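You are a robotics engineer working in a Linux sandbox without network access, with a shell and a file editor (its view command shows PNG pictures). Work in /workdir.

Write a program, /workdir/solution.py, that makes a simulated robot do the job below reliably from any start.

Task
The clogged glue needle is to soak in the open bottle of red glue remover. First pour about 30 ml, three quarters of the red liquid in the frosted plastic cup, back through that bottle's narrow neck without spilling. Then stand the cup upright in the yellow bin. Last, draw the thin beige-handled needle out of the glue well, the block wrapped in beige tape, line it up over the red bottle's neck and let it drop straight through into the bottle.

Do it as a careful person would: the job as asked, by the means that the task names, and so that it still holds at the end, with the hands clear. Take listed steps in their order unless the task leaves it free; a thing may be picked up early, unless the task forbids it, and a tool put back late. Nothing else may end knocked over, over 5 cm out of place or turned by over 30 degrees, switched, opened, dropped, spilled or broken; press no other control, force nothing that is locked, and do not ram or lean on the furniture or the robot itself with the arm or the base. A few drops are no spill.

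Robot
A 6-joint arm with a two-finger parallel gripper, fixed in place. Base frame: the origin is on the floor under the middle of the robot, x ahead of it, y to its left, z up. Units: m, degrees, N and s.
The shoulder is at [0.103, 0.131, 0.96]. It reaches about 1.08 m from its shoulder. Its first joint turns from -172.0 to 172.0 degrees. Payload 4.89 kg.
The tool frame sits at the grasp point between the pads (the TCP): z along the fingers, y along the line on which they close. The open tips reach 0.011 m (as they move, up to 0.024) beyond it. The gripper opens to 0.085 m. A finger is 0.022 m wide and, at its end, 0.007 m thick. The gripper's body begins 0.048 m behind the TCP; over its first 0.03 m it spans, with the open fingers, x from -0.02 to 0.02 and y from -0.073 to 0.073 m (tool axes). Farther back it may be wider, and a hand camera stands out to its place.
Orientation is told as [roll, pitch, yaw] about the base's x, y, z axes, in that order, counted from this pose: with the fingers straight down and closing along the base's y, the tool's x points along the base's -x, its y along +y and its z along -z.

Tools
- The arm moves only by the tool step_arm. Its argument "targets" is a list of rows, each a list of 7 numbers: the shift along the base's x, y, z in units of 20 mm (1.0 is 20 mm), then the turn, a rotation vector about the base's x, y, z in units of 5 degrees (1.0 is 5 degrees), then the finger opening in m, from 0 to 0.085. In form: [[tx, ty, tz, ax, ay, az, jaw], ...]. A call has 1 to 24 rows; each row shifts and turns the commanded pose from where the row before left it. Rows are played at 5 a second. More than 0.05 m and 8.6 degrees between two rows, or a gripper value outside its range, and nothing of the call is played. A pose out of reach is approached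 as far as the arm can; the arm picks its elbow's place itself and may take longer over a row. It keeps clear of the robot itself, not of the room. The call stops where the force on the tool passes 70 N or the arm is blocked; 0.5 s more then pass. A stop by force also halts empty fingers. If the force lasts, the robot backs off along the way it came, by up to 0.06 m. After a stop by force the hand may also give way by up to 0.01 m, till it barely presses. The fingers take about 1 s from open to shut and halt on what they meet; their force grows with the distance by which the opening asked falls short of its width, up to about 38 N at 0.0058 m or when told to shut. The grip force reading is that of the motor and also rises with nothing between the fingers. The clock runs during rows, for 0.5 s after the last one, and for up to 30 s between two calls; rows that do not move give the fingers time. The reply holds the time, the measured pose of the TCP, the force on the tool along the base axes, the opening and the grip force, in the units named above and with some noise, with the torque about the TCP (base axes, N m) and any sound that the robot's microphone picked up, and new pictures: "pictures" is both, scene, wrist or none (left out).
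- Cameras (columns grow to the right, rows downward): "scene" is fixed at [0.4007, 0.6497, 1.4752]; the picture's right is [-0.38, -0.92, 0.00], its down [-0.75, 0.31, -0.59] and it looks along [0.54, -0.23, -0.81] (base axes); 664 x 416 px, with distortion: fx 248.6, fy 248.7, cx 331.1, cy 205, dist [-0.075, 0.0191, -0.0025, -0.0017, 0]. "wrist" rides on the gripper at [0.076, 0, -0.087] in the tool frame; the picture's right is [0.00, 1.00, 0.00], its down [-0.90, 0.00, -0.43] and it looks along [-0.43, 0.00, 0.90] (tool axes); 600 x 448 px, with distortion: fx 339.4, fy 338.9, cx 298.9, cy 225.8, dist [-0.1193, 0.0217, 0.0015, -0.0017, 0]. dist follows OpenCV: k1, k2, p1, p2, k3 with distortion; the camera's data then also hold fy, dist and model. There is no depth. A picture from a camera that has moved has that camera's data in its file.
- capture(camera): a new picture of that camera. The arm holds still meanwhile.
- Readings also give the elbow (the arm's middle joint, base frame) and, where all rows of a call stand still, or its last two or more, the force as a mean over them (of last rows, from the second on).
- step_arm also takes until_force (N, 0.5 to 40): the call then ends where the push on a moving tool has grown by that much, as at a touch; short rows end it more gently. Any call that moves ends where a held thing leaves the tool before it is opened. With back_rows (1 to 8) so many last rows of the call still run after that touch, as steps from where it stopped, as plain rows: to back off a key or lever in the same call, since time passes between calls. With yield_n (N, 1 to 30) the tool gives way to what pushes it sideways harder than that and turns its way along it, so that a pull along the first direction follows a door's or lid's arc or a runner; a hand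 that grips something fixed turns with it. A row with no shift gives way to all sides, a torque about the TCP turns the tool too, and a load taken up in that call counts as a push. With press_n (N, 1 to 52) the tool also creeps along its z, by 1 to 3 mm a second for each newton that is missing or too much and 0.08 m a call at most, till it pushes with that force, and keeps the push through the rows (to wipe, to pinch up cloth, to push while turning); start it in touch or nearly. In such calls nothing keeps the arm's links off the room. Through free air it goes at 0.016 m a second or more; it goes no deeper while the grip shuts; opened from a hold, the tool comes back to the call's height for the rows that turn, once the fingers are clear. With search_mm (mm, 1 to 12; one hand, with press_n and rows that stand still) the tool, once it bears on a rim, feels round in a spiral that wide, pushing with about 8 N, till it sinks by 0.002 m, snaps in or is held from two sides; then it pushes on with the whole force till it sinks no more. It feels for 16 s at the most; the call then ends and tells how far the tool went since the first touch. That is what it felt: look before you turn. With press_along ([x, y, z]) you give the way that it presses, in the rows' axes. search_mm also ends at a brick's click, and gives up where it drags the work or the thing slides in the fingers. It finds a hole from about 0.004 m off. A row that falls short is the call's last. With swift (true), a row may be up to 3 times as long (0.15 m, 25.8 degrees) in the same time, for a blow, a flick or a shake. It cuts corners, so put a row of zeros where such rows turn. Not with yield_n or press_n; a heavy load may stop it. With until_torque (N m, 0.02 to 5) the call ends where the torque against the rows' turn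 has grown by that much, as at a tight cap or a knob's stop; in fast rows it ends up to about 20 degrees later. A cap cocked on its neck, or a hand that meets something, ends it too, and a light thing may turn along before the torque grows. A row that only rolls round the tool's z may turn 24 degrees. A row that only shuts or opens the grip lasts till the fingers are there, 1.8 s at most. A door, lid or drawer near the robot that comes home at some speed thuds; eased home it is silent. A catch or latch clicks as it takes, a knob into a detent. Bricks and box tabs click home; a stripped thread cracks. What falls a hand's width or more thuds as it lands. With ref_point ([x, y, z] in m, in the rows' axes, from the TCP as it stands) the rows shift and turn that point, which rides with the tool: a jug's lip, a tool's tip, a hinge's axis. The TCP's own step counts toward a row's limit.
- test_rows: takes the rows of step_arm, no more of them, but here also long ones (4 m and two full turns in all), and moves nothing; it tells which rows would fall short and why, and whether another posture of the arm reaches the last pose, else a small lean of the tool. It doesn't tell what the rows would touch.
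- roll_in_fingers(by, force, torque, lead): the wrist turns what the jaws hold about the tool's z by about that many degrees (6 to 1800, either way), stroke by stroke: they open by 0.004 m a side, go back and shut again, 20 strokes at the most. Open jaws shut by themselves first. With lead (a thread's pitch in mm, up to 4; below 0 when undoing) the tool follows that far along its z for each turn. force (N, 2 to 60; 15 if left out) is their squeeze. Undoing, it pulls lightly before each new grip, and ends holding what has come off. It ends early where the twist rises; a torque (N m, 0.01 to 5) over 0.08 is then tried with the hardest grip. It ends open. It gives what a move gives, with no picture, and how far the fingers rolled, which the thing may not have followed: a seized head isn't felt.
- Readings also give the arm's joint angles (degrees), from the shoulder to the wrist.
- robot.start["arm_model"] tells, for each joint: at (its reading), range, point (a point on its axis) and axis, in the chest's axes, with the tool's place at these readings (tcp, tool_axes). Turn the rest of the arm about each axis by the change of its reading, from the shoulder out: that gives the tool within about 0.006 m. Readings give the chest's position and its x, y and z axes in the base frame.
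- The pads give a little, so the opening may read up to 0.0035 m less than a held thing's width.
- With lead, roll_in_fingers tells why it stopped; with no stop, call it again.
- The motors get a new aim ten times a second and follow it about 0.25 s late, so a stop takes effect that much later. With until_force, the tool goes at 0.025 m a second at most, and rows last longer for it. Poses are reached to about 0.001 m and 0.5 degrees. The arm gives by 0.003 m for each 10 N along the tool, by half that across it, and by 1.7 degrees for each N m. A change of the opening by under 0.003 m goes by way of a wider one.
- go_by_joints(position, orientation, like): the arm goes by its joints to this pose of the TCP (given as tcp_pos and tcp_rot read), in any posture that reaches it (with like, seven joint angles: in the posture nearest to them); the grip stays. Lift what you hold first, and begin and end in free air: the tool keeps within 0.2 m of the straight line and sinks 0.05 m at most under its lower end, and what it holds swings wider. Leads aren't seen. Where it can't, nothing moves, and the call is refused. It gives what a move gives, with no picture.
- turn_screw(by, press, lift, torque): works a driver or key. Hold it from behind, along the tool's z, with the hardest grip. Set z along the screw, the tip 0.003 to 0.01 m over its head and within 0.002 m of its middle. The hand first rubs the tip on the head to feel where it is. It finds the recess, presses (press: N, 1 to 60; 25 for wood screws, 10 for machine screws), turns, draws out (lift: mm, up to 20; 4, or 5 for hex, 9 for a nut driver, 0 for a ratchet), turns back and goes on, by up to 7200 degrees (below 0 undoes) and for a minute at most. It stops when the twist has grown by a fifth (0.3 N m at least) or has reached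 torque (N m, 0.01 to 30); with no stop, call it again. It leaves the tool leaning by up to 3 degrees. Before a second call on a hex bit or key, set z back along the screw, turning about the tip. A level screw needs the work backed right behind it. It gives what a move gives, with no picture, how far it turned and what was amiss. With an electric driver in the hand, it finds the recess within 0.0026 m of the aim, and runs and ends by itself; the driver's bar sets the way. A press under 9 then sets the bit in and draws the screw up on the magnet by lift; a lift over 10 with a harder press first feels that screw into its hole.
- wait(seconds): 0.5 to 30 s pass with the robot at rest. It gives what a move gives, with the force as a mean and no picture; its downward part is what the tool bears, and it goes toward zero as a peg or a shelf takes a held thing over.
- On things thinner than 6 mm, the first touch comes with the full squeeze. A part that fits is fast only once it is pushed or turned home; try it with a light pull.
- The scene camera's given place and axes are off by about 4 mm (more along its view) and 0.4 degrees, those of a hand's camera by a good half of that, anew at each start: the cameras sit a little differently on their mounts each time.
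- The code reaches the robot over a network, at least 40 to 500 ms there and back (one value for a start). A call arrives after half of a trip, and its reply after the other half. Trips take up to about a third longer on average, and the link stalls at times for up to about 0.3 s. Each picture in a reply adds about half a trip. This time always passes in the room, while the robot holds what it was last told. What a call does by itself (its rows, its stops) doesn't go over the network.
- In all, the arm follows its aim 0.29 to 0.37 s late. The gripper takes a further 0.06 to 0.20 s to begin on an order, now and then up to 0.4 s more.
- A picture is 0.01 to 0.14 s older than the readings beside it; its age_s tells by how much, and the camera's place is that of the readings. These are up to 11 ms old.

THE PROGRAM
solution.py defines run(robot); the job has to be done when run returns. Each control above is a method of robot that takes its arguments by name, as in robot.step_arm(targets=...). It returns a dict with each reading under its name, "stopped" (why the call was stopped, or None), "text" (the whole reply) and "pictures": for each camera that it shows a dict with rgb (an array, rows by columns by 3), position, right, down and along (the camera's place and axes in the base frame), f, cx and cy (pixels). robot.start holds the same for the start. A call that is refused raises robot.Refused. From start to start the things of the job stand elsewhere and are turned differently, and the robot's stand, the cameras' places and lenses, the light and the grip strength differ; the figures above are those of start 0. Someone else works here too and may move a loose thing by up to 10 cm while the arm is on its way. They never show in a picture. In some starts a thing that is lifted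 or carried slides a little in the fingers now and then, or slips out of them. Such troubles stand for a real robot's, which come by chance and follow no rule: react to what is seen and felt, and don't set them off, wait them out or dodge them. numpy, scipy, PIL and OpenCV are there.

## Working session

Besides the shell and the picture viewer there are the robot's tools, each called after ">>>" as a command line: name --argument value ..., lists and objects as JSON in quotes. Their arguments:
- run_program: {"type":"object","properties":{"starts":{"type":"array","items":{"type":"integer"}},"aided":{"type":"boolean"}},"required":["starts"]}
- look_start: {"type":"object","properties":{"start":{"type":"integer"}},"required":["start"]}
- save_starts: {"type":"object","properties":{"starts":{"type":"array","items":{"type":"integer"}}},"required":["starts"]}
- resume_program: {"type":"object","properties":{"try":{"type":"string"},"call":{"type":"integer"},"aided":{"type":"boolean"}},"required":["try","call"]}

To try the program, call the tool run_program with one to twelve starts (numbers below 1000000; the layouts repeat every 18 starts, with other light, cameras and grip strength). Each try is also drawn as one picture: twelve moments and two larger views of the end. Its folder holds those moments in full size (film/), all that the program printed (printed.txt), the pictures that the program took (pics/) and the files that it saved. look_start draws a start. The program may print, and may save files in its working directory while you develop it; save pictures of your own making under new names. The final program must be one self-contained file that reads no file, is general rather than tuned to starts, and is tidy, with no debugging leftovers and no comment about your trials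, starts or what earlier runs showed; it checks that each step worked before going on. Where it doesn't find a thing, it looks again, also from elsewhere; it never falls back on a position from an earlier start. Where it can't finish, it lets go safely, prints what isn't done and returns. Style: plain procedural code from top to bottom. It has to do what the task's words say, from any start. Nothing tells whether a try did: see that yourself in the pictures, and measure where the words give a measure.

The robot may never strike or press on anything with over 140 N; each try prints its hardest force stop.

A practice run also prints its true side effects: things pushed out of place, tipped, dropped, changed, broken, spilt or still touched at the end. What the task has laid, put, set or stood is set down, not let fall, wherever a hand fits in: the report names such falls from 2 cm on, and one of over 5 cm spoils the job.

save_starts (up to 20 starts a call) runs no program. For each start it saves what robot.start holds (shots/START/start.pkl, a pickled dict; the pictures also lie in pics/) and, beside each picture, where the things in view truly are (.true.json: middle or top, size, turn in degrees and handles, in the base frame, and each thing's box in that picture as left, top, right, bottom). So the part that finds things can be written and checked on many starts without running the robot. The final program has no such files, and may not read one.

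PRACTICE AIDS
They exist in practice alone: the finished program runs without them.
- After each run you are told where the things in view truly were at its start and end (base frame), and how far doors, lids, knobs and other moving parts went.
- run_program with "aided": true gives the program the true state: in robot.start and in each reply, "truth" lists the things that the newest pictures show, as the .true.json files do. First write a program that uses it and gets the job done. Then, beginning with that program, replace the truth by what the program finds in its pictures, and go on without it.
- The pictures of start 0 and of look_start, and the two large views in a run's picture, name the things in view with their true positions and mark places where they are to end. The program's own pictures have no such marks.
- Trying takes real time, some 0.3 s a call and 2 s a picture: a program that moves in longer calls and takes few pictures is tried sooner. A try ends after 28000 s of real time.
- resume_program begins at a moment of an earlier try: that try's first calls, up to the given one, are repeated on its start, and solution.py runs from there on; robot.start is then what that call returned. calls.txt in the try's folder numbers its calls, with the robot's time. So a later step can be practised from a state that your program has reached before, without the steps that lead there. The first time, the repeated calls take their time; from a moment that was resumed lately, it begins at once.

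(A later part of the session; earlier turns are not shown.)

View /workdir/pics/sc0.png

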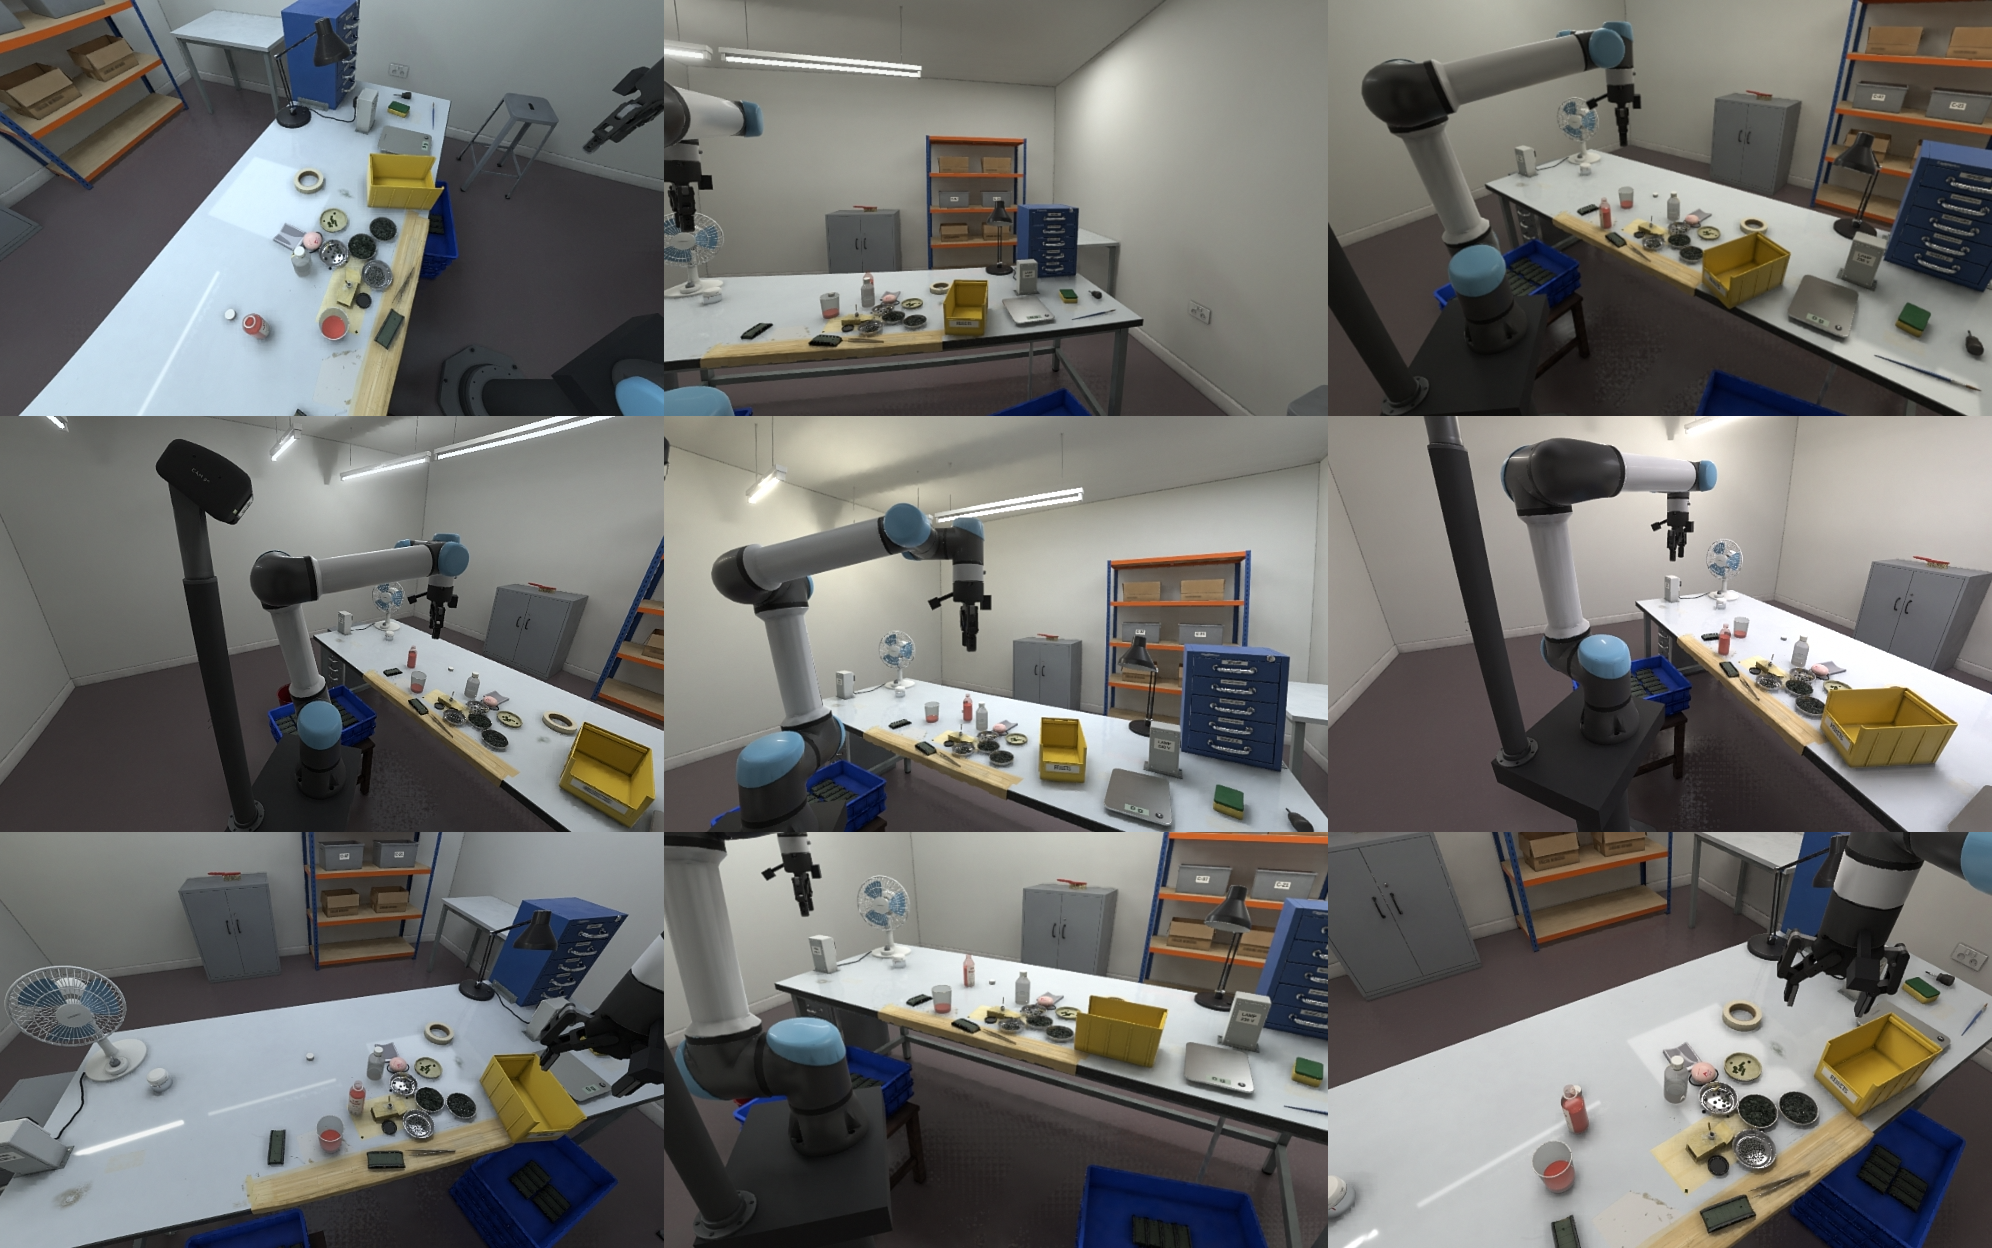

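View /workdir/pics/sc1.png

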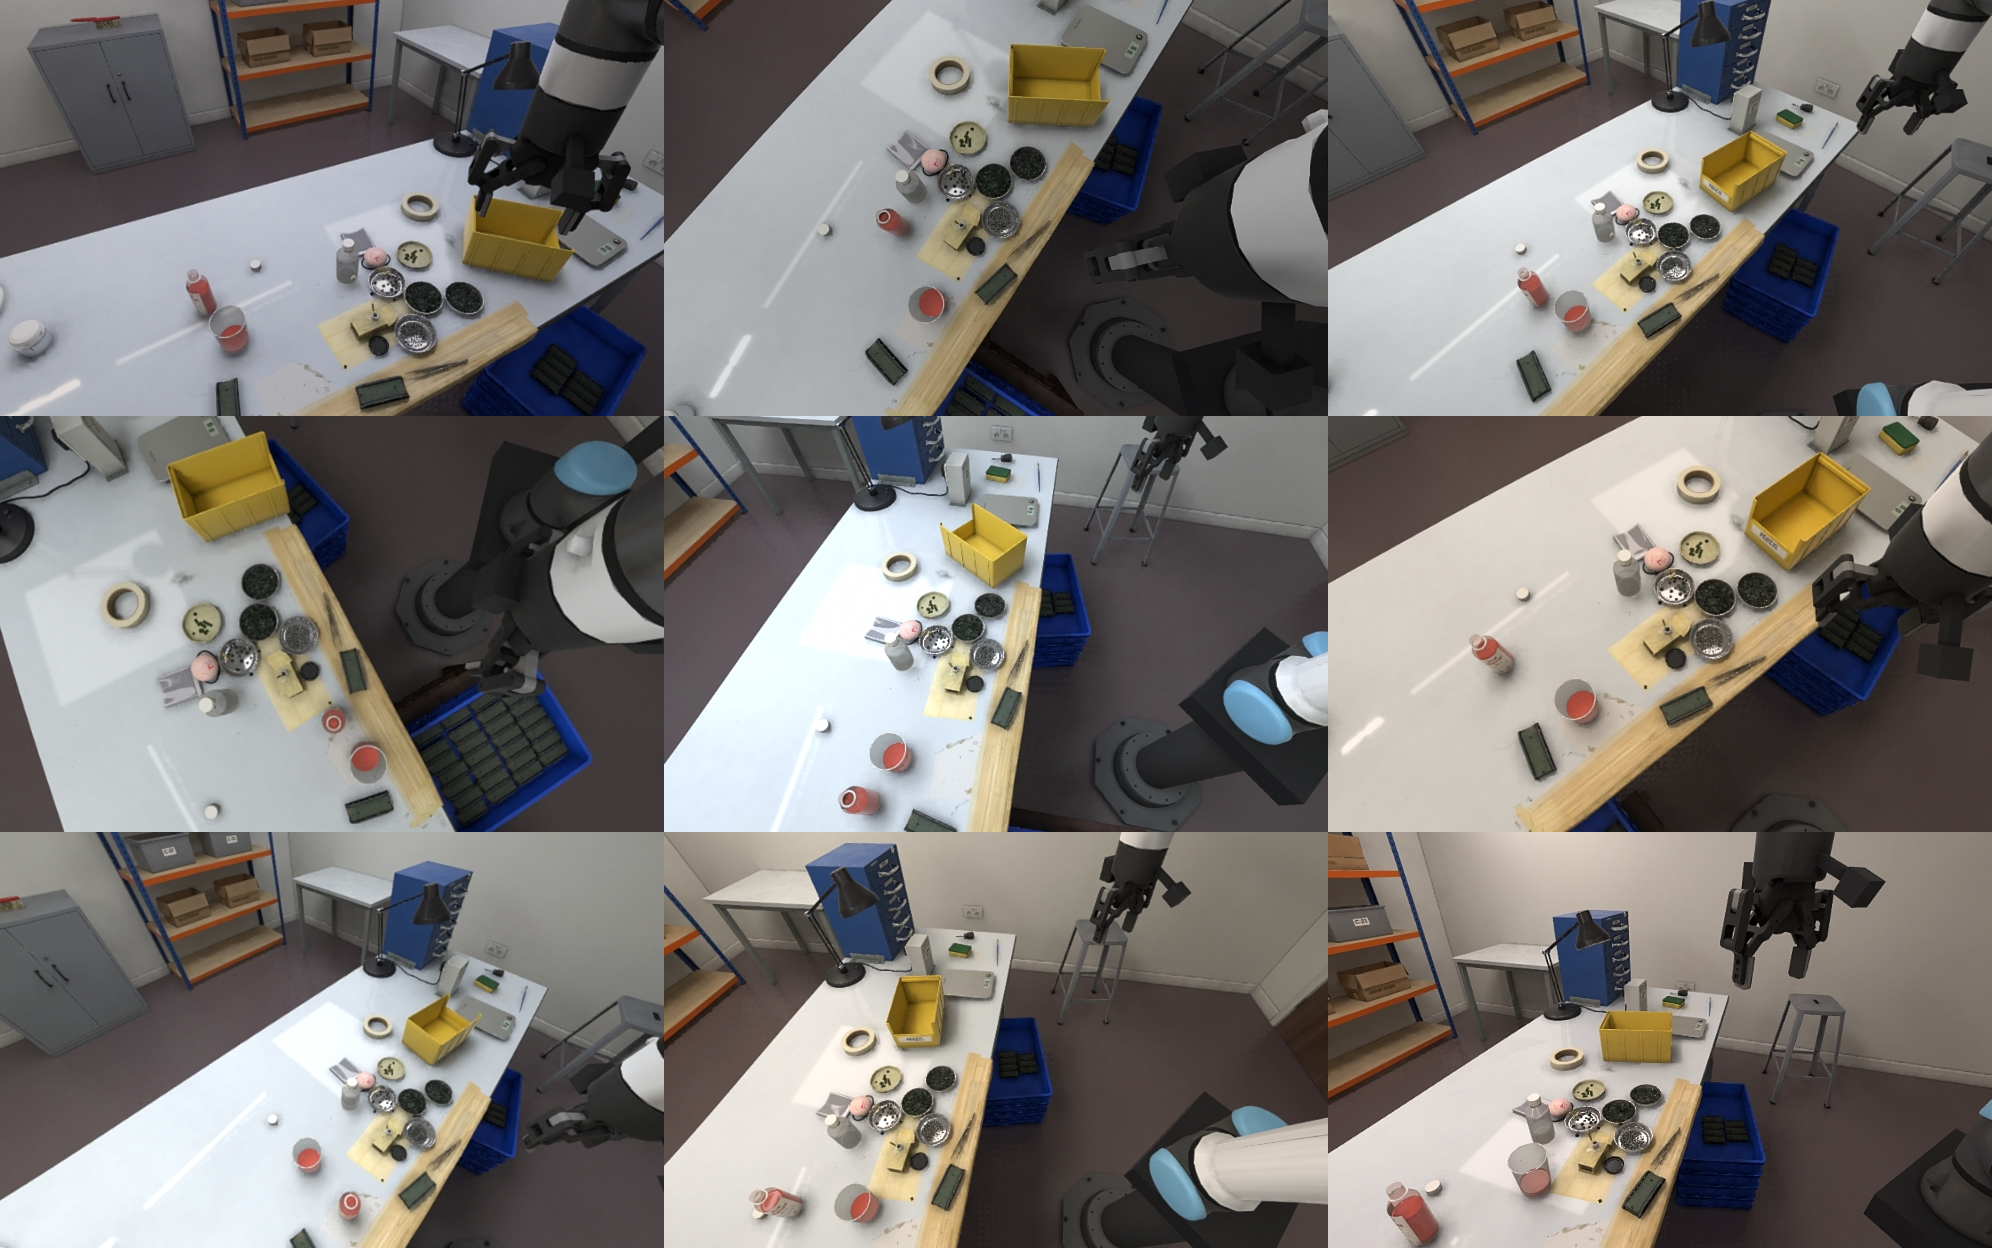

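```bash
cd /workdir; mkdir -p dev; cat > dev/base.py <<'E'
import pickle, time, os
import numpy as np, cv2
from scipy.spatial.transform import Rotation as Rot
np.set_printoptions(precision=4, suppress=True, linewidth=200)
DOWN = np.diag([-1.0, 1.0, -1.0])
UP = np.array([0, 0, 1.0])
def pose(r):
    return np.array(r['tcp_pos'], float), Rot.from_euler('xyz', r['tcp_rot'], degrees=True).as_matrix() @ DOWN
def tool(az, pitch):
    """fingers point along azimuth az, pitch degrees below level; camera on the upper/far side"""
    a, p = np.radians(az), np.radians(pitch)
    h = np.array([np.cos(a), np.sin(a), 0])
    z = h*np.cos(p) - UP*np.sin(p)
    x = h*np.sin(p) + UP*np.cos(p)
    return np.column_stack([x, np.cross(z, x), z])
def go(robot, r, p, R, jaw, step=0.04, turn=8.0, pics=None, rest=1, **kw):
    p0, R0 = pose(r)
    if R is None: R = R0
    d = np.asarray(p)-p0
    w = Rot.from_matrix(R@R0.T).as_rotvec(degrees=True)
    n = max(1, int(np.ceil(max(np.linalg.norm(d)/step, np.linalg.norm(w)/turn))))
    rows = [[*(d/n/0.02), *(w/n/5), jaw]]*n + [[0]*6+[jaw]]*rest
    rows = [[float(v) for v in x] for x in rows]
    while rows:
        k = dict(kw)
        if len(rows) <= 24 and pics: k['pictures'] = pics
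        r = robot.step_arm(targets=rows[:24], **k)
        rows = rows[24:]
        if r['stopped']:
            print('STOP', r['stopped']); break
    return r
def keep(name, r):
    pickle.dump(r, open(name+'.pkl', 'wb'))
def things(r):
    t = r.get('truth')
    return {x['name']: x for x in t} if isinstance(t, list) else t
def look_pose(target, az, elev, dist, flip=False):
    """camera looks along azimuth az, elev degrees below level, from dist"""
    R = tool(az, elev-25.5)
    if flip: R = tool(az+180, 180-elev-25.5)
    along = R@np.array([-0.43, 0, 0.903])
    return np.asarray(target)-along*dist-R@np.array([0.076, 0, -0.087]), R
E
cat > dev/e1.py <<'E'
def run(robot):
    r = robot.start
    print(os.getcwd(), dir(robot))
    print(r.get('truth'))
    cup=np.array([0.497,0.601,0.79]); bot=np.array([0.568,0.781,0.85]); nd=np.array([0.583,0.52,0.79]); bn=np.array([0.83,0.198,0.8])
    views=[('over',[0.5,0.62,0.75],45,80,0.48,True),('cup',cup,45,75,0.24,True),('cup2',cup,45,45,0.27,True),('bot',bot,50,60,0.22,True),('bot2',bot,50,35,0.25,True),
      ('nd',nd,45,65,0.2,True),('nd2',nd,45,40,0.2,True),('nd3',nd,110,45,0.2,True),('bin',bn,20,70,0.4,True)]
    for name,t,az,el,d,fl in views:
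        p,R=look_pose(t,az,el,d,fl)
        p0,R0=pose(r)
        r=go(robot,r,[p0[0],p0[1],max(p0[2],1.0)],None,0.085,rest=0)
        r=go(robot,r,[p[0],p[1],max(p[2],1.0)],R,0.085,rest=0)
        r=go(robot,r,p,R,0.085,pics='wrist')
        print(name,p,r['text']); print(r.get('truth'))
        keep(name,r)
    print(r.keys())
    print(robot.test_rows(targets=[[20,0,0,0,0,0,0.085]]))
    r=robot.wait(seconds=3); print(r)
E
cat dev/base.py dev/e1.py > solution.py
```

```text
(no output)
```

>>> run_program --starts '[0]' --aided true

```text
start 0: the program ran to its end; ended at 53 s after 29 calls; force stops 0; side effects: none; picture: runs/003_start0/film.png
truly, at the start (base frame, m): frosted plastic cup middle [0.497, 0.601, 0.793], turned -27.0 degrees; glue remover bottle middle [0.568, 0.781, 0.816], turned -6.0 degrees; reject bin top [0.83, 0.198, 0.754], turned -26.0 degrees
truly, at the end (base frame, m): frosted plastic cup middle [0.497, 0.601, 0.793], turned -27.0 degrees; glue remover bottle middle [0.568, 0.781, 0.816], turned -6.0 degrees; reject bin top [0.83, 0.198, 0.754], turned -26.0 degrees; reject bin middle [0.83, 0.198, 0.812], turned -26.0 degrees; hatch dish middle [0.711, 0.329, 0.757], turned -45.0 degrees; plate dish middle [0.681, 0.422, 0.757], turned -45.0 degrees; spare wheel middle [0.837, 0.451, 0.753], turned -45.0 degrees; mud flap middle [0.807, 0.462, 0.752], turned 167.0 degrees; mud flap middle [0.793, 0.464, 0.752], turned -9.0 degrees; steel tweezers middle [0.523, 0.368, 0.757], turned 123.0 degrees; taped flap dish middle [0.81, 0.466, 0.756], turned -45.0 degrees; mud flap middle [0.807, 0.471, 0.754], turned -14.0 degrees; mud flap middle [0.828, 0.466, 0.752], turned 149.0 degrees; mud flap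 middle [0.818, 0.47, 0.752], turned -119.0 degrees
truly, parts that move: tweezer arm turns from 0 (shut) to 6 (open) degrees: -0 at the start, -0 to -0 on the way, -0 at the end
[[1.0, 0.0, 0.0], [0.0, 1.0, 0.0], [0.0, 0.0, 1.0]]', 'clock': 52.5, 'tcp_pos': [0.7647, 0.1739, 1.0816], 'tcp_rot': [-0.1, 5.5, 20.0], 'force': [-0.2, -0.2, 0.1], 'mean force': [-0.14, -0.04, 0.0], 'wrist_torque': [0.04, -0.02, 0.0], 'gripper_width': 0.0853, 'gripper_force': 0.2, 'joint angles': [3.8, 35.4, 0.0, 50.9, 81.0, 91.6, -16.1], 'elbow': [0.3048, 0.0226, 1.3055], 'chest position': [0.0, 0.0, 0.9599], 'chest axes': [[1.0, 0.0, 0.0], [0.0, 1.0, 0.0], [0.0, 0.0, 1.0]], 'truth': [{'name': 'frosted plastic cup', 'centre': [0.497, 0.601, 0.793], 'size': [0.075, 0.073, 0.086], 'yaw': -27.0, 'tilt': 0, 'foot_top_z': [0.75, 0.836]}, {'name': 'glue remover bottle', 'centre': [0.568, 0.781, 0.816], 'size': [0.047, 0.047, 0.133], 'yaw': -6.0, 'tilt': 0, 'foot_top_z': [0.75, 0.883]}, {'name': 'reject bin', 'top': [0.83, 0.198, 0.754], 'size': [0.136, 0.221], 'yaw': -26.0}, {'name': 'reject bin', 'centre': [0.83, 0.198, 0.812], 'size': [0.15, 0.235, 0.125], 'yaw': -26.0, 'tilt': 0, 'foot_top_z': [0.75, 0.875], 'handles': [[0.779, 0.096, 0.815]]}, {'name': 'hatch dish', 'centre': [0.711, 0.329, 0.757], 'size': [0.092, 0.091, 0.015], 'yaw': -45.0, 'tilt': 0, 'foot_top_z': [0.75, 0.765]}, {'name': 'plate dish', 'centre': [0.681, 0.422, 0.757], 'size': [0.092, 0.091, 0.015], 'yaw': -45.0, 'tilt': 0, 'foot_top_z': [0.75, 0.765]}, {'name': 'spare wheel', 'centre': [0.837, 0.451, 0.753], 'size': [0.009, 0.009, 0.002], 'yaw': -45.0, 'tilt': 0, 'foot_top_z': [0.751, 0.754]}, {'name': 'mud flap', 'centre': [0.807, 0.462, 0.752], 'size': [0.013, 0.008, 0.001], 'yaw': 167.0, 'tilt': 0, 'foot_top_z': [0.751, 0.753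]}, {'name': 'mud flap', 'centre': [0.793, 0.464, 0.752], 'size': [0.013, 0.008, 0.001], 'yaw': -9.0, 'tilt': 0, 'foot_top_z': [0.751, 0.753]}, {'name': 'steel tweezers', 'centre': [0.523, 0.368, 0.757], 'size': [0.14, 0.008, 0.009], 'yaw': 123.0, 'tilt': 0, 'foot_top_z': [0.753, 0.762]}, {'name': 'taped flap dish', 'centre': [0.81, 0.466, 0.756], 'size': [0.095, 0.094, 0.013], 'yaw': -45.0, 'tilt': 0, 'foot_top_z': [0.75, 0.763]}, {'name': 'mud flap', 'centre': [0.807, 0.471, 0.754], 'size': [0.013, 0.008, 0.001], 'yaw': -14.0, 'tilt': 0, 'foot_top_z': [0.753, 0.754]}, {'name': 'mud flap', 'centre': [0.828, 0.466, 0.752], 'size': [0.013, 0.008, 0.001], 'yaw': 149.0, 'tilt': 0, 'foot_top_z': [0.751, 0.753]}, {'name': 'mud flap', 'centre': [0.818, 0.47, 0.752], 'size': [0.013, 0.008, 0.001], 'yaw': -119.0, 'tilt': 0, 'foot_top_z': [0.751, 0.753]}], 'pictures': {}}
```

```bash
cd /workdir; ls -R runs/003_start0 | head -70; cut -c1-900 runs/003_start0/printed.txt | head -150; cat runs/003_start0/calls.txt | cut -c1-200| head
```

```text
runs/003_start0:
bin.pkl
bot.pkl
bot2.pkl
calls.txt
cup.pkl
cup2.pkl
film
film.png
nd.pkl
nd2.pkl
nd3.pkl
over.pkl
pics
printed.txt
solution.py

runs/003_start0/film:
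00_0s.png
01_5s.png
02_11s.png
03_17s.png
04_22s.png
05_29s.png
06_29s.png
07_34s.png
08_40s.png
09_47s.png
10_52s.png
11_53s.png

runs/003_start0/pics:
000_scene.json
000_scene.png
000_wrist.json
000_wrist.png
004_wrist.json
004_wrist.png
007_wrist.json
007_wrist.png
011_wrist.json
011_wrist.png
015_wrist.json
015_wrist.png
019_wrist.json
019_wrist.png
023_wrist.json
023_wrist.png
027_wrist.json
027_wrist.png
031_wrist.json
031_wrist.png
035_wrist.json
035_wrist.png
/workdir/runs/003_start0 ['Refused', '__class__', '__delattr__', '__dict__', '__dir__', '__doc__', '__eq__', '__firstlineno__', '__format__', '__ge__', '__getattr__', '__getattribute__', '__getstate__', '__gt__', '__hash__', '__init__', '__init_subclass__', '__le__', '__lt__', '__module__', '__ne__', '__new__', '__reduce__', '__reduce_ex__', '__repr__', '__setattr__', '__sizeof__', '__static_attributes__', '__str__', '__subclasshook__', '__weakref__', '_answer', '_n', 'start']
[{'name': 'frosted plastic cup', 'centre': [0.497, 0.601, 0.793], 'size': [0.075, 0.073, 0.086], 'yaw': -27.0, 'tilt': 0, 'foot_top_z': [0.75, 0.836]}, {'name': 'glue remover bottle', 'centre': [0.568, 0.781, 0.816], 'size': [0.047, 0.047, 0.133], 'yaw': -6.0, 'tilt': 0, 'foot_top_z': [0.75, 0.883]}, {'name': 'reject bin', 'top': [0.83, 0.198, 0.754], 'size': [0.136, 0.221], 'yaw': -26.0}]
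over [0.4766 0.5966 1.1187] clock: 6.4
tcp_pos: [0.4772, 0.5965, 1.1189]
tcp_rot: [0.1, 15.6, 45.0]
force: [0.5, -0.8, -0.1]
wrist_torque: [0.03, 0.01, -0.01]
gripper_width: 0.0853
gripper_force: 0.0
joint angles: [44.4, 48.1, 0.0, 21.7, 54.2, 90.0, -0.6]
elbow: [0.2797, 0.2262, 1.2425]
joints allow a turn about the tool's z of: [170.0, -170.0]
chest position: [0.0, 0.0, 0.9599]
chest axes: [[1.0, 0.0, 0.0], [0.0, 1.0, 0.0], [0.0, 0.0, 1.0]]
[{'name': 'frosted plastic cup', 'centre': [0.497, 0.601, 0.793], 'size': [0.075, 0.073, 0.086], 'yaw': -27.0, 'tilt': 0, 'foot_top_z': [0.75, 0.836]}, {'name': 'glue remover bottle', 'centre': [0.568, 0.781, 0.816], 'size': [0.047, 0.047, 0.133], 'yaw': -6.0, 'tilt': 0, 'foot_top_z': [0.75, 0.883]}, {'name': 'glue needle', 'centre': [0.582, 0.521, 0.788], 'size': [0.004, 0.004, 0.068], 'yaw': -44.0, 'tilt': 15, 'foot_top_z': [0.754, 0.821]}, {'name': 'lid', 'centre': [0.689, 0.617, 0.868], 'size': [0.028, 0.028, 0.016], 'yaw': 115.0, 'tilt': 0, 'foot_top_z': [0.86, 0.876]}, {'name': 'taped glue well', 'centre': [0.585, 0.514, 0.769], 'size': [0.111, 0.058, 0.039], 'yaw': -45.0, 'tilt': 0, 'foot_top_z': [0.75, 0.789]}, {'name': 'tank hull', 'centre': [0.437, 0.463, 0.762], 'size': [0.1, 0.041, 0.018], 'yaw': -58.0, 'tilt': 0, 'foot_top_z': [0.753, 0.771]}, {'name': 'glue bottle', 'centre
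cup [0.4948 0.5988 0.9225] clock: 10.8
tcp_pos: [0.4947, 0.6, 0.9226]
tcp_rot: [-0.1, 10.3, 44.9]
force: [0.7, -0.1, 0.9]
wrist_torque: [0.0, -0.01, -0.02]
gripper_width: 0.0853
gripper_force: 0.0
joint angles: [43.8, 43.5, 0.0, 59.8, 92.9, 90.3, -1.1]
elbow: [0.2658, 0.2051, 1.2688]
joints allow a turn about the tool's z of: [170.0, -170.0]
chest position: [0.0, 0.0, 0.9599]
chest axes: [[1.0, 0.0, 0.0], [0.0, 1.0, 0.0], [0.0, 0.0, 1.0]]
[{'name': 'frosted plastic cup', 'centre': [0.497, 0.601, 0.793], 'size': [0.075, 0.073, 0.086], 'yaw': -27.0, 'tilt': 0, 'foot_top_z': [0.75, 0.836]}, {'name': 'glue remover bottle', 'centre': [0.568, 0.781, 0.816], 'size': [0.047, 0.047, 0.133], 'yaw': -6.0, 'tilt': 0, 'foot_top_z': [0.75, 0.883]}, {'name': 'glue needle', 'centre': [0.582, 0.521, 0.788], 'size': [0.004, 0.004, 0.068], 'yaw': -44.0, 'tilt': 15, 'foot_top_z': [0.754, 0.821]}, {'name': 'armour plate', 'centre': [0.465, 0.547, 0.751], 'size': [0.007, 0.006, 0.002], 'yaw': 5.0, 'tilt': 0, 'foot_top_z': [0.75, 0.752]}, {'name': 'taped glue well', 'centre': [0.585, 0.514, 0.769], 'size': [0.111, 0.058, 0.039], 'yaw': -45.0, 'tilt': 0, 'foot_top_z': [0.75, 0.789]}, {'name': 'lid', 'centre': [0.689, 0.617, 0.868], 'size': [0.028, 0.028, 0.016], 'yaw': 115.0, 'tilt': 0, 'foot_top_z': [0.86, 0.876]}, {'name': 'black dipping cap',
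cup2 [0.4333 0.5373 0.9244] clock: 15.3
tcp_pos: [0.4334, 0.5401, 0.923]
tcp_rot: [0.0, -19.4, 45.0]
force: [-0.6, -0.4, -0.3]
wrist_torque: [0.01, 0.01, -0.01]
gripper_width: 0.0853
gripper_force: 0.0
joint angles: [43.3, 21.5, 0.0, 105.8, 146.6, 89.4, -1.6]
elbow: [0.1677, 0.114, 1.3556]
joints allow a turn about the tool's z of: [170.0, -170.0]
chest position: [0.0, 0.0, 0.9599]
chest axes: [[1.0, 0.0, 0.0], [0.0, 1.0, 0.0], [0.0, 0.0, 1.0]]
[{'name': 'frosted plastic cup', 'centre': [0.497, 0.601, 0.793], 'size': [0.075, 0.073, 0.086], 'yaw': -27.0, 'tilt': 0, 'foot_top_z': [0.75, 0.836]}, {'name': 'glue remover bottle', 'centre': [0.568, 0.781, 0.816], 'size': [0.047, 0.047, 0.133], 'yaw': -6.0, 'tilt': 0, 'foot_top_z': [0.75, 0.883]}, {'name': 'glue needle', 'centre': [0.582, 0.521, 0.788], 'size': [0.004, 0.004, 0.068], 'yaw': -44.0, 'tilt': 15, 'foot_top_z': [0.754, 0.821]}, {'name': 'armour plate', 'centre': [0.465, 0.547, 0.751], 'size': [0.007, 0.006, 0.002], 'yaw': 5.0, 'tilt': 0, 'foot_top_z': [0.75, 0.752]}, {'name': 'tank hull', 'centre': [0.437, 0.463, 0.762], 'size': [0.1, 0.041, 0.018], 'yaw': -58.0, 'tilt': 0, 'foot_top_z': [0.753, 0.771]}, {'name': 'black dipping cap', 'centre': [0.531, 0.493, 0.754], 'size': [0.045, 0.045, 0.008], 'yaw': -45.0, 'tilt': 0, 'foot_top_z': [0.75, 0.758]}, {'name': 'taped glue w
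bot [0.5504 0.7601 0.9599] clock: 20.6
tcp_pos: [0.5508, 0.7611, 0.9606]
tcp_rot: [0.3, -4.7, 49.9]
force: [0.5, -0.2, -0.9]
wrist_torque: [0.01, 0.04, 0.01]
gripper_width: 0.0853
gripper_force: 0.0
joint angles: [48.5, 66.2, 0.0, 14.7, 85.5, 89.6, -1.3]
elbow: [0.3115, 0.2984, 1.1312]
joints allow a turn about the tool's z of: [170.0, -170.0]
chest position: [0.0, 0.0, 0.9599]
chest axes: [[1.0, 0.0, 0.0], [0.0, 1.0, 0.0], [0.0, 0.0, 1.0]]
[{'name': 'frosted plastic cup', 'centre': [0.497, 0.601, 0.793], 'size': [0.075, 0.073, 0.086], 'yaw': -27.0, 'tilt': 0, 'foot_top_z': [0.75, 0.836]}, {'name': 'glue remover bottle', 'centre': [0.568, 0.781, 0.816], 'size': [0.047, 0.047, 0.133], 'yaw': -6.0, 'tilt': 0, 'foot_top_z': [0.75, 0.883]}, {'name': 'lid', 'centre': [0.689, 0.617, 0.868], 'size': [0.028, 0.028, 0.016], 'yaw': 115.0, 'tilt': 0, 'foot_top_z': [0.86, 0.876]}, {'name': 'lid', 'centre': [0.636, 0.849, 0.758], 'size': [0.028, 0.028, 0.016], 'yaw': -45.0, 'tilt': 0, 'foot_top_z': [0.75, 0.766]}, {'name': 'glue bottle', 'centre': [0.689, 0.617, 0.811], 'size': [0.055, 0.055, 0.123], 'yaw': 115.0, 'tilt': 0, 'foot_top_z': [0.75, 0.873]}, {'name': 'taped glue well', 'centre': [0.585, 0.514, 0.769], 'size': [0.111, 0.058, 0.039], 'yaw': -45.0, 'tilt': 0, 'foot_top_z': [0.75, 0.789]}, {'name': 'tank hull', 'centre': [0.314
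bot2 [0.5065 0.7077 0.9553] clock: 25.2
tcp_pos: [0.506, 0.7069, 0.9542]
tcp_rot: [-0.1, -29.8, 50.0]
force: [-0.2, 0.3, -0.3]
wrist_torque: [0.04, 0.01, 0.03]
gripper_width: 0.0853
gripper_force: 0.0
joint angles: [48.3, 38.9, 0.0, 77.7, 146.4, 89.2, -1.5]
elbow: [0.2328, 0.2031, 1.292]
joints allow a turn about the tool's z of: [170.0, -170.0]
chest position: [0.0, 0.0, 0.9599]
chest axes: [[1.0, 0.0, 0.0], [0.0, 1.0, 0.0], [0.0, 0.0, 1.0]]
[{'name': 'frosted plastic cup', 'centre': [0.497, 0.601, 0.793], 'size': [0.075, 0.073, 0.086], 'yaw': -27.0, 'tilt': 0, 'foot_top_z': [0.75, 0.836]}, {'name': 'glue remover bottle', 'centre': [0.568, 0.781, 0.816], 'size': [0.047, 0.047, 0.133], 'yaw': -6.0, 'tilt': 0, 'foot_top_z': [0.75, 0.883]}, {'name': 'lid', 'centre': [0.689, 0.617, 0.868], 'size': [0.028, 0.028, 0.016], 'yaw': 115.0, 'tilt': 0, 'foot_top_z': [0.86, 0.876]}, {'name': 'glue bottle', 'centre': [0.689, 0.617, 0.811], 'size': [0.055, 0.055, 0.123], 'yaw': 115.0, 'tilt': 0, 'foot_top_z': [0.75, 0.873]}, {'name': 'taped glue well', 'centre': [0.585, 0.514, 0.769], 'size': [0.111, 0.058, 0.039], 'yaw': -45.0, 'tilt': 0, 'foot_top_z': [0.75, 0.789]}, {'name': 'lid', 'centre': [0.636, 0.849, 0.758], 'size': [0.028, 0.028, 0.016], 'yaw': -45.0, 'tilt': 0, 'foot_top_z': [0.75, 0.766]}, {'name': 'tank hull', 'centre': [0.314
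nd [0.5765 0.5135 0.8837] clock: 30.4
tcp_pos: [0.5764, 0.5134, 0.8815]
tcp_rot: [0.0, 0.8, 45.2]
force: [0.0, 0.4, 0.0]
wrist_torque: [-0.01, -0.04, -0.03]
gripper_width: 0.0853
gripper_force: 0.0
joint angles: [34.3, 38.5, 0.0, 76.7, 114.5, 90.2, -10.9]
elbow: [0.2745, 0.1549, 1.2909]
joints allow a turn about the tool's z of: [180.0, -160.0]
chest position: [0.0, 0.0, 0.9599]
chest axes: [[1.0, 0.0, 0.0], [0.0, 1.0, 0.0], [0.0, 0.0, 1.0]]
[{'name': 'frosted plastic cup', 'centre': [0.497, 0.601, 0.793], 'size': [0.075, 0.073, 0.086], 'yaw': -27.0, 'tilt': 0, 'foot_top_z': [0.75, 0.836]}, {'name': 'glue remover bottle', 'centre': [0.568, 0.781, 0.816], 'size': [0.047, 0.047, 0.133], 'yaw': -6.0, 'tilt': 0, 'foot_top_z': [0.75, 0.883]}, {'name': 'glue needle', 'centre': [0.582, 0.521, 0.788], 'size': [0.004, 0.004, 0.068], 'yaw': -44.0, 'tilt': 15, 'foot_top_z': [0.754, 0.821]}, {'name': 'taped glue well', 'centre': [0.585, 0.514, 0.769], 'size': [0.111, 0.058, 0.039], 'yaw': -45.0, 'tilt': 0, 'foot_top_z': [0.75, 0.789]}, {'name': 'black dipping cap', 'centre': [0.531, 0.493, 0.754], 'size': [0.045, 0.045, 0.008], 'yaw': -45.0, 'tilt': 0, 'foot_top_z': [0.75, 0.758]}, {'name': 'tow hook', 'centre': [0.584, 0.45, 0.754], 'size': [0.005, 0.003, 0.001], 'yaw': 5.0, 'tilt': 0, 'foot_top_z': [0.753, 0.754]}, {'name': 'tow hook'
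nd2 [0.5491 0.4861 0.871 ] clock: 35.6
tcp_pos: [0.5488, 0.4855, 0.872]
tcp_rot: [0.0, -24.4, 44.7]
force: [0.7, -1.1, 0.7]
wrist_torque: [0.01, 0.01, 0.04]
gripper_width: 0.0853
gripper_force: 0.0
joint angles: [31.6, 29.1, 0.0, 106.3, 159.3, 84.6, -12.0]
elbow: [0.2337, 0.1175, 1.3299]
joints allow a turn about the tool's z of: [180.0, -160.0]
chest position: [0.0, 0.0, 0.9599]
chest axes: [[1.0, 0.0, 0.0], [0.0, 1.0, 0.0], [0.0, 0.0, 1.0]]
[{'name': 'frosted plastic cup', 'centre': [0.497, 0.601, 0.793], 'size': [0.075, 0.073, 0.086], 'yaw': -27.0, 'tilt': 0, 'foot_top_z': [0.75, 0.836]}, {'name': 'glue remover bottle', 'centre': [0.568, 0.781, 0.816], 'size': [0.047, 0.047, 0.133], 'yaw': -6.0, 'tilt': 0, 'foot_top_z': [0.75, 0.883]}, {'name': 'glue needle', 'centre': [0.582, 0.521, 0.788], 'size': [0.004, 0.004, 0.068], 'yaw': -44.0, 'tilt': 15, 'foot_top_z': [0.754, 0.821]}, {'name': 'taped glue well', 'centre': [0.585, 0.514, 0.769], 'size': [0.111, 0.058, 0.039], 'yaw': -45.0, 'tilt': 0, 'foot_top_z': [0.75, 0.789]}, {'name': 'black dipping cap', 'centre': [0.531, 0.493, 0.754], 'size': [0.045, 0.045, 0.008], 'yaw': -45.0, 'tilt': 0, 'foot_top_z': [0.75, 0.758]}, {'name': 'tow hook', 'centre': [0.567, 0.45, 0.754], 'size': [0.005, 0.003, 0.001], 'yaw': -47.0, 'tilt': 0, 'foot_top_z': [0.753, 0.754]}, {'name': 'tow hoo
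nd3 [0.5969 0.4818 0.8749] clock: 42.0
tcp_pos: [0.5961, 0.4822, 0.8744]
tcp_rot: [0.1, -19.4, 110.2]
force: [-0.3, 1.0, 0.5]
wrist_torque: [0.05, -0.02, 0.06]
gripper_width: 0.0853
gripper_force: 0.1
joint angles: [24.7, 35.7, 0.0, 85.8, 123.0, 70.7, -85.2]
elbow: [0.2849, 0.1078, 1.3061]
joints allow a turn about the tool's z of: [260.0, -90.0]
chest position: [0.0, 0.0, 0.9599]
chest axes: [[1.0, 0.0, 0.0], [0.0, 1.0, 0.0], [0.0, 0.0, 1.0]]
[{'name': 'frosted plastic cup', 'centre': [0.497, 0.601, 0.793], 'size': [0.075, 0.073, 0.086], 'yaw': -27.0, 'tilt': 0, 'foot_top_z': [0.75, 0.836]}, {'name': 'glue remover bottle', 'centre': [0.568, 0.781, 0.816], 'size': [0.047, 0.047, 0.133], 'yaw': -6.0, 'tilt': 0, 'foot_top_z': [0.75, 0.883]}, {'name': 'glue needle', 'centre': [0.582, 0.521, 0.788], 'size': [0.004, 0.004, 0.068], 'yaw': -44.0, 'tilt': 15, 'foot_top_z': [0.754, 0.821]}, {'name': 'taped glue well', 'centre': [0.585, 0.514, 0.769], 'size': [0.111, 0.058, 0.039], 'yaw': -45.0, 'tilt': 0, 'foot_top_z': [0.75, 0.789]}, {'name': 'tow hook', 'centre': [0.595, 0.453, 0.754], 'size': [0.005, 0.003, 0.001], 'yaw': -58.0, 'tilt': 0, 'foot_top_z': [0.753, 0.754]}, {'name': 'tow hook', 'centre': [0.589, 0.453, 0.754], 'size': [0.005, 0.003, 0.001], 'yaw': 46.0, 'tilt': 0, 'foot_top_z': [0.753, 0.754]}, {'name': 'tow hook', 'cen
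bin [0.7649 0.1743 1.0821] clock: 48.5
tcp_pos: [0.7647, 0.1739, 1.0817]
tcp_rot: [-0.1, 5.5, 20.0]
force: [0.4, 0.4, -0.4]
wrist_torque: [0.03, -0.02, -0.01]
gripper_width: 0.0853
gripper_force: 0.1
joint angles: [3.8, 35.4, 0.0, 50.9, 81.0, 91.6, -16.1]
elbow: [0.3048, 0.0226, 1.3055]
joints allow a turn about the tool's z of: [190.0, -150.0]
chest position: [0.0, 0.0, 0.9599]
chest axes: [[1.0, 0.0, 0.0], [0.0, 1.0, 0.0], [0.0, 0.0, 1.0]]
[{'name': 'frosted plastic cup', 'centre': [0.497, 0.601, 0.793], 'size': [0.075, 0.073, 0.086], 'yaw': -27.0, 'tilt': 0, 'foot_top_z': [0.75, 0.836]}, {'name': 'glue remover bottle', 'centre': [0.568, 0.781, 0.816], 'size': [0.047, 0.047, 0.133], 'yaw': -6.0, 'tilt': 0, 'foot_top_z': [0.75, 0.883]}, {'name': 'reject bin', 'top': [0.83, 0.198, 0.754], 'size': [0.136, 0.221], 'yaw': -26.0}, {'name': 'reject bin', 'centre': [0.83, 0.198, 0.812], 'size': [0.15, 0.235, 0.125], 'yaw': -26.0, 'tilt': 0, 'foot_top_z': [0.75, 0.875], 'handles': [[0.779, 0.096, 0.815]]}, {'name': 'hatch dish', 'centre': [0.711, 0.329, 0.757], 'size': [0.092, 0.091, 0.015], 'yaw': -45.0, 'tilt': 0, 'foot_top_z': [0.75, 0.765]}, {'name': 'plate dish', 'centre': [0.681, 0.422, 0.757], 'size': [0.092, 0.091, 0.015], 'yaw': -45.0, 'tilt': 0, 'foot_top_z': [0.75, 0.765]}, {'name': 'spare wheel', 'centre': [0.837, 0.451
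dict_keys(['stopped', 'text', 'clock', 'tcp_pos', 'tcp_rot', 'force', 'wrist_torque', 'gripper_width', 'gripper_force', 'joint angles', 'elbow', "joints allow a turn about the tool's z of", 'chest position', 'chest axes', 'truth', 'pictures'])
{'stopped': None, 'text': 'would fall short: row 1 (row 1: joint 3 at its end (1 is at the shoulder); short by 0.308 m and 0.0 degrees; no clear posture reaches the last pose from here)', 'would fall short': 'row 1 (row 1: joint 3 at its end (1 is at the shoulder); short by 0.308 m and 0.0 degrees; no clear posture reaches the last pose from here)', 'truth': [{'name': 'frosted plastic cup', 'centre': [0.497, 0.601, 0.793], 'size': [0.075, 0.073, 0.086], 'yaw': -27.0, 'tilt': 0, 'foot_top_z': [0.75, 0.836]}, {'name': 'glue remover bottle', 'centre': [0.568, 0.781, 0.816], 'size': [0.047, 0.047, 0.133], 'yaw': -6.0, 'tilt': 0, 'foot_top_z': [0.75, 0.883]}, {'name': 'reject bin', 'top': [0.83, 0.198, 0.754], 'size': [0.136, 0.221], 'yaw': -26.0}, {'name': 'reject bin', 'centre': [0.83, 0.198, 0.812], 'size': [0.15, 0.235, 0.125], 'yaw': -26.0, 'tilt': 0, 'foot_top_z': [0.75, 0.875], 'handle
{'stopped': None, 'text': 'clock: 52.5\ntcp_pos: [0.7647, 0.1739, 1.0816]\ntcp_rot: [-0.1, 5.5, 20.0]\nforce: [-0.2, -0.2, 0.1]\nmean force: [-0.14, -0.04, 0.0]\nwrist_torque: [0.04, -0.02, 0.0]\ngripper_width: 0.0853\ngripper_force: 0.2\njoint angles: [3.8, 35.4, 0.0, 50.9, 81.0, 91.6, -16.1]\nelbow: [0.3048, 0.0226, 1.3055]\nchest position: [0.0, 0.0, 0.9599]\nchest axes: [[1.0, 0.0, 0.0], [0.0, 1.0, 0.0], [0.0, 0.0, 1.0]]', 'clock': 52.5, 'tcp_pos': [0.7647, 0.1739, 1.0816], 'tcp_rot': [-0.1, 5.5, 20.0], 'force': [-0.2, -0.2, 0.1], 'mean force': [-0.14, -0.04, 0.0], 'wrist_torque': [0.04, -0.02, 0.0], 'gripper_width': 0.0853, 'gripper_force': 0.2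, 'joint angles': [3.8, 35.4, 0.0, 50.9, 81.0, 91.6, -16.1], 'elbow': [0.3048, 0.0226, 1.3055], 'chest position': [0.0, 0.0, 0.9599], 'chest axes': [[1.0, 0.0, 0.0], [0.0, 1.0, 0.0], [0.0, 0.0, 1.0]], 'truth': [{'name': 'frosted plastic cup', 
1 1.0 s step_arm
2 5.1 s step_arm
3 6.4 s step_arm
4 7.6 s step_arm
5 9.3 s step_arm
6 10.8 s step_arm
7 12.2 s step_arm
8 13.8 s step_arm
9 15.3 s step_arm
10 16.7 s step_arm
```

```bash
cd /workdir; cat > dev/mos.py <<'E'
import sys, cv2, numpy as np
def mosaic(ims, cols=3):
    h=max(i.shape[0] for i in ims); w=max(i.shape[1] for i in ims)
    ims=[cv2.copyMakeBorder(i,0,h-i.shape[0],0,w-i.shape[1],cv2.BORDER_CONSTANT) for i in ims]
    while len(ims)%cols: ims.append(np.zeros_like(ims[0]))
    return np.vstack([np.hstack(ims[i:i+cols]) for i in range(0,len(ims),cols)])
if __name__=='__main__':
    cv2.imwrite(sys.argv[1], mosaic([cv2.imread(f) for f in sys.argv[3:]], int(sys.argv[2])))
E
python3 dev/mos.py pics/m.png 3 runs/003_start0/pics/0{04,07,11,15,19,23,27,31,35}_wrist.png
```

```text
(no output)
```

View /workdir/pics/m.png

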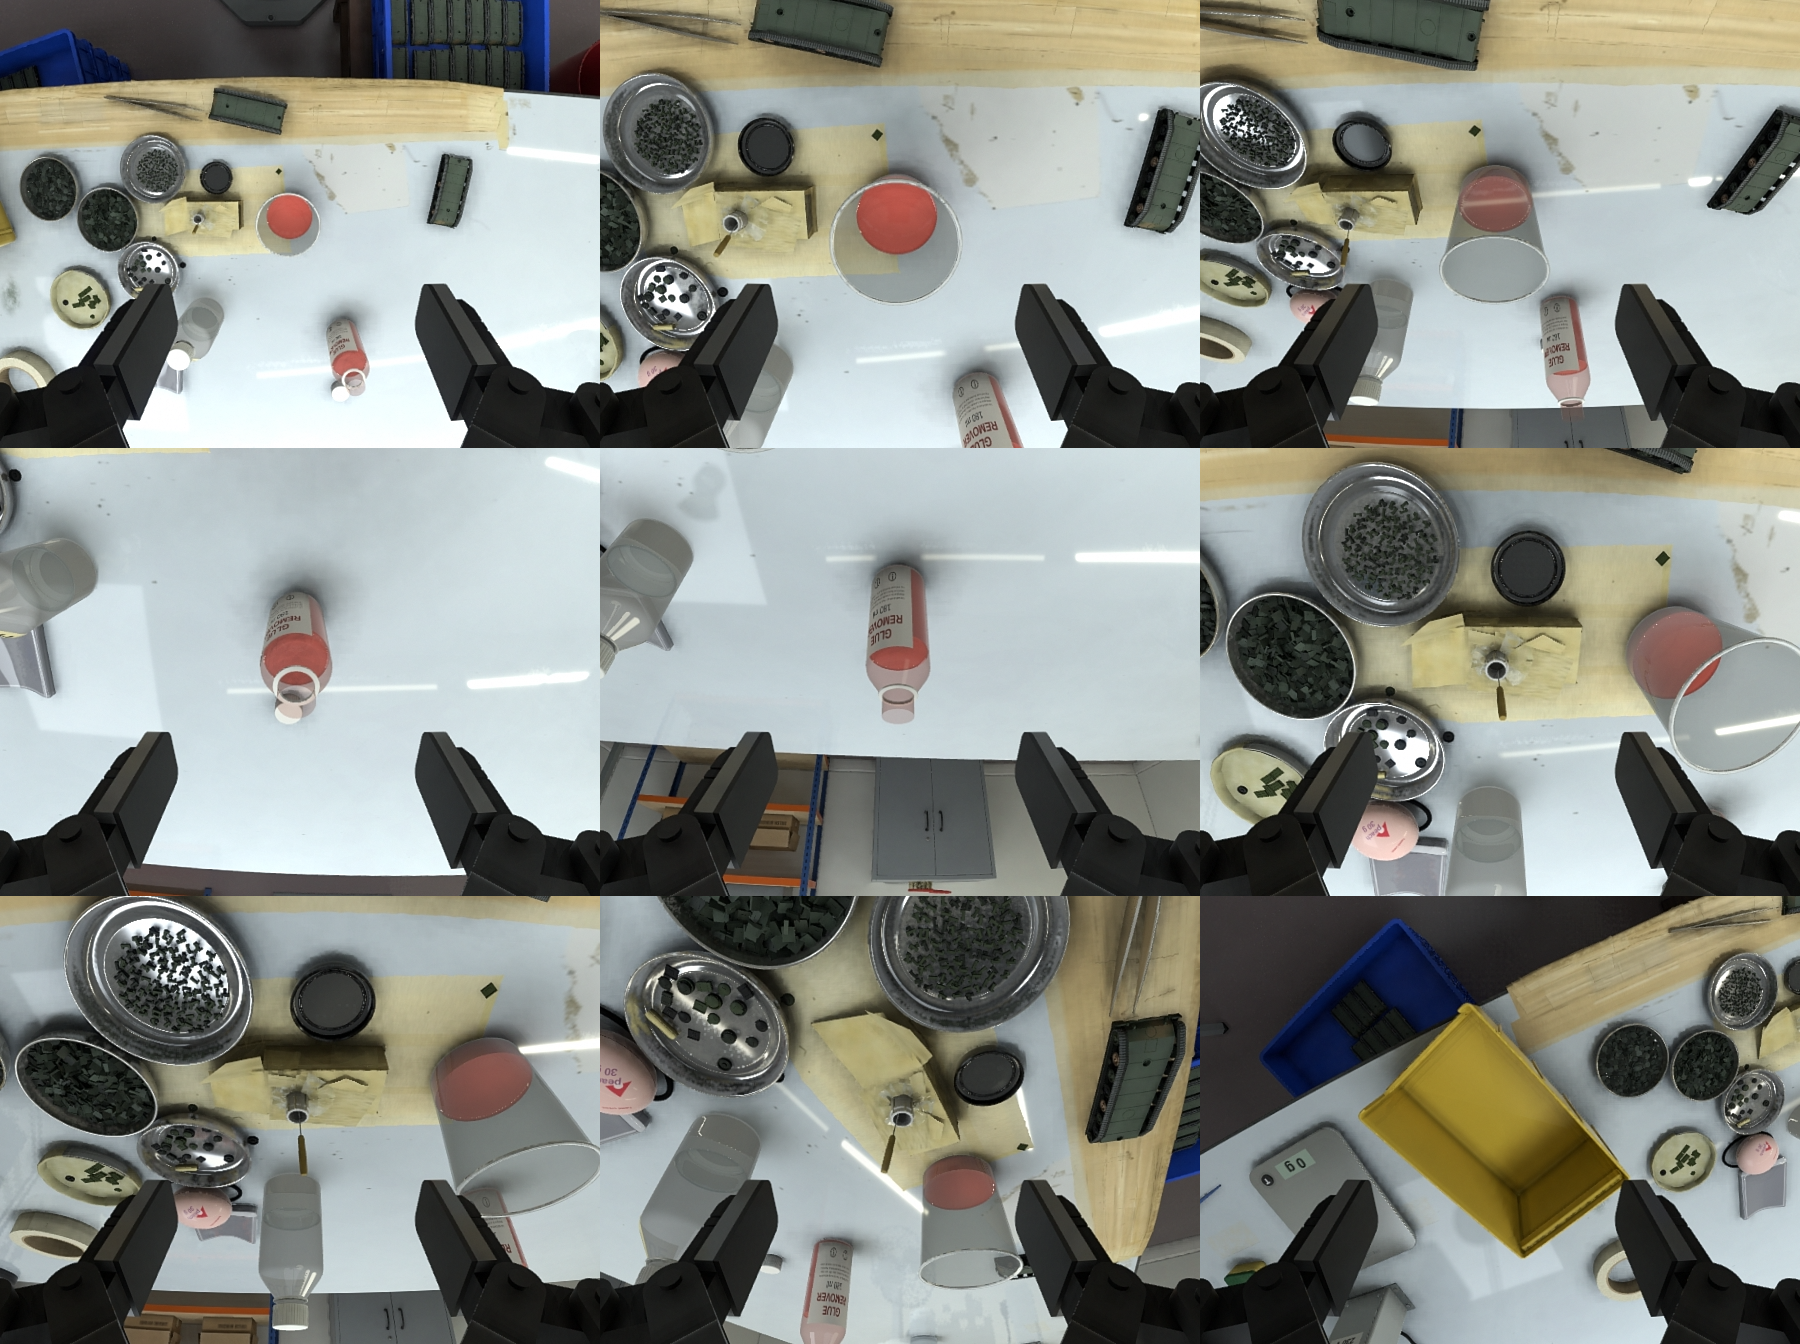

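```bash
cd /workdir; cat > dev/z.py <<'E'
import sys, cv2, numpy as np
sys.path.insert(0,'/workdir/dev')
from mos import mosaic
def crop(im,cx,cy,h,s):
    if isinstance(im,str): im=cv2.imread(im)
    return cv2.resize(cv2.getRectSubPix(im,(2*h,2*h),(cx-.5,cy-.5)),None,fx=s,fy=s,interpolation=cv2.INTER_CUBIC)
E
python3 - <<'E'
import sys; sys.path.insert(0,'dev')
from z import *
p='runs/003_start0/pics/0%s_wrist.png'
cv2.imwrite('pics/m.png',mosaic([crop(p%'07',296,238,75,4),crop(p%'11',296,238,75,4),crop(p%'15',296,210,75,4),crop(p%'19',298,230,50,6),crop(p%'27',298,235,50,6),crop(p%'31',298,235,50,6)],3))
E
```

```text
(no output)
```

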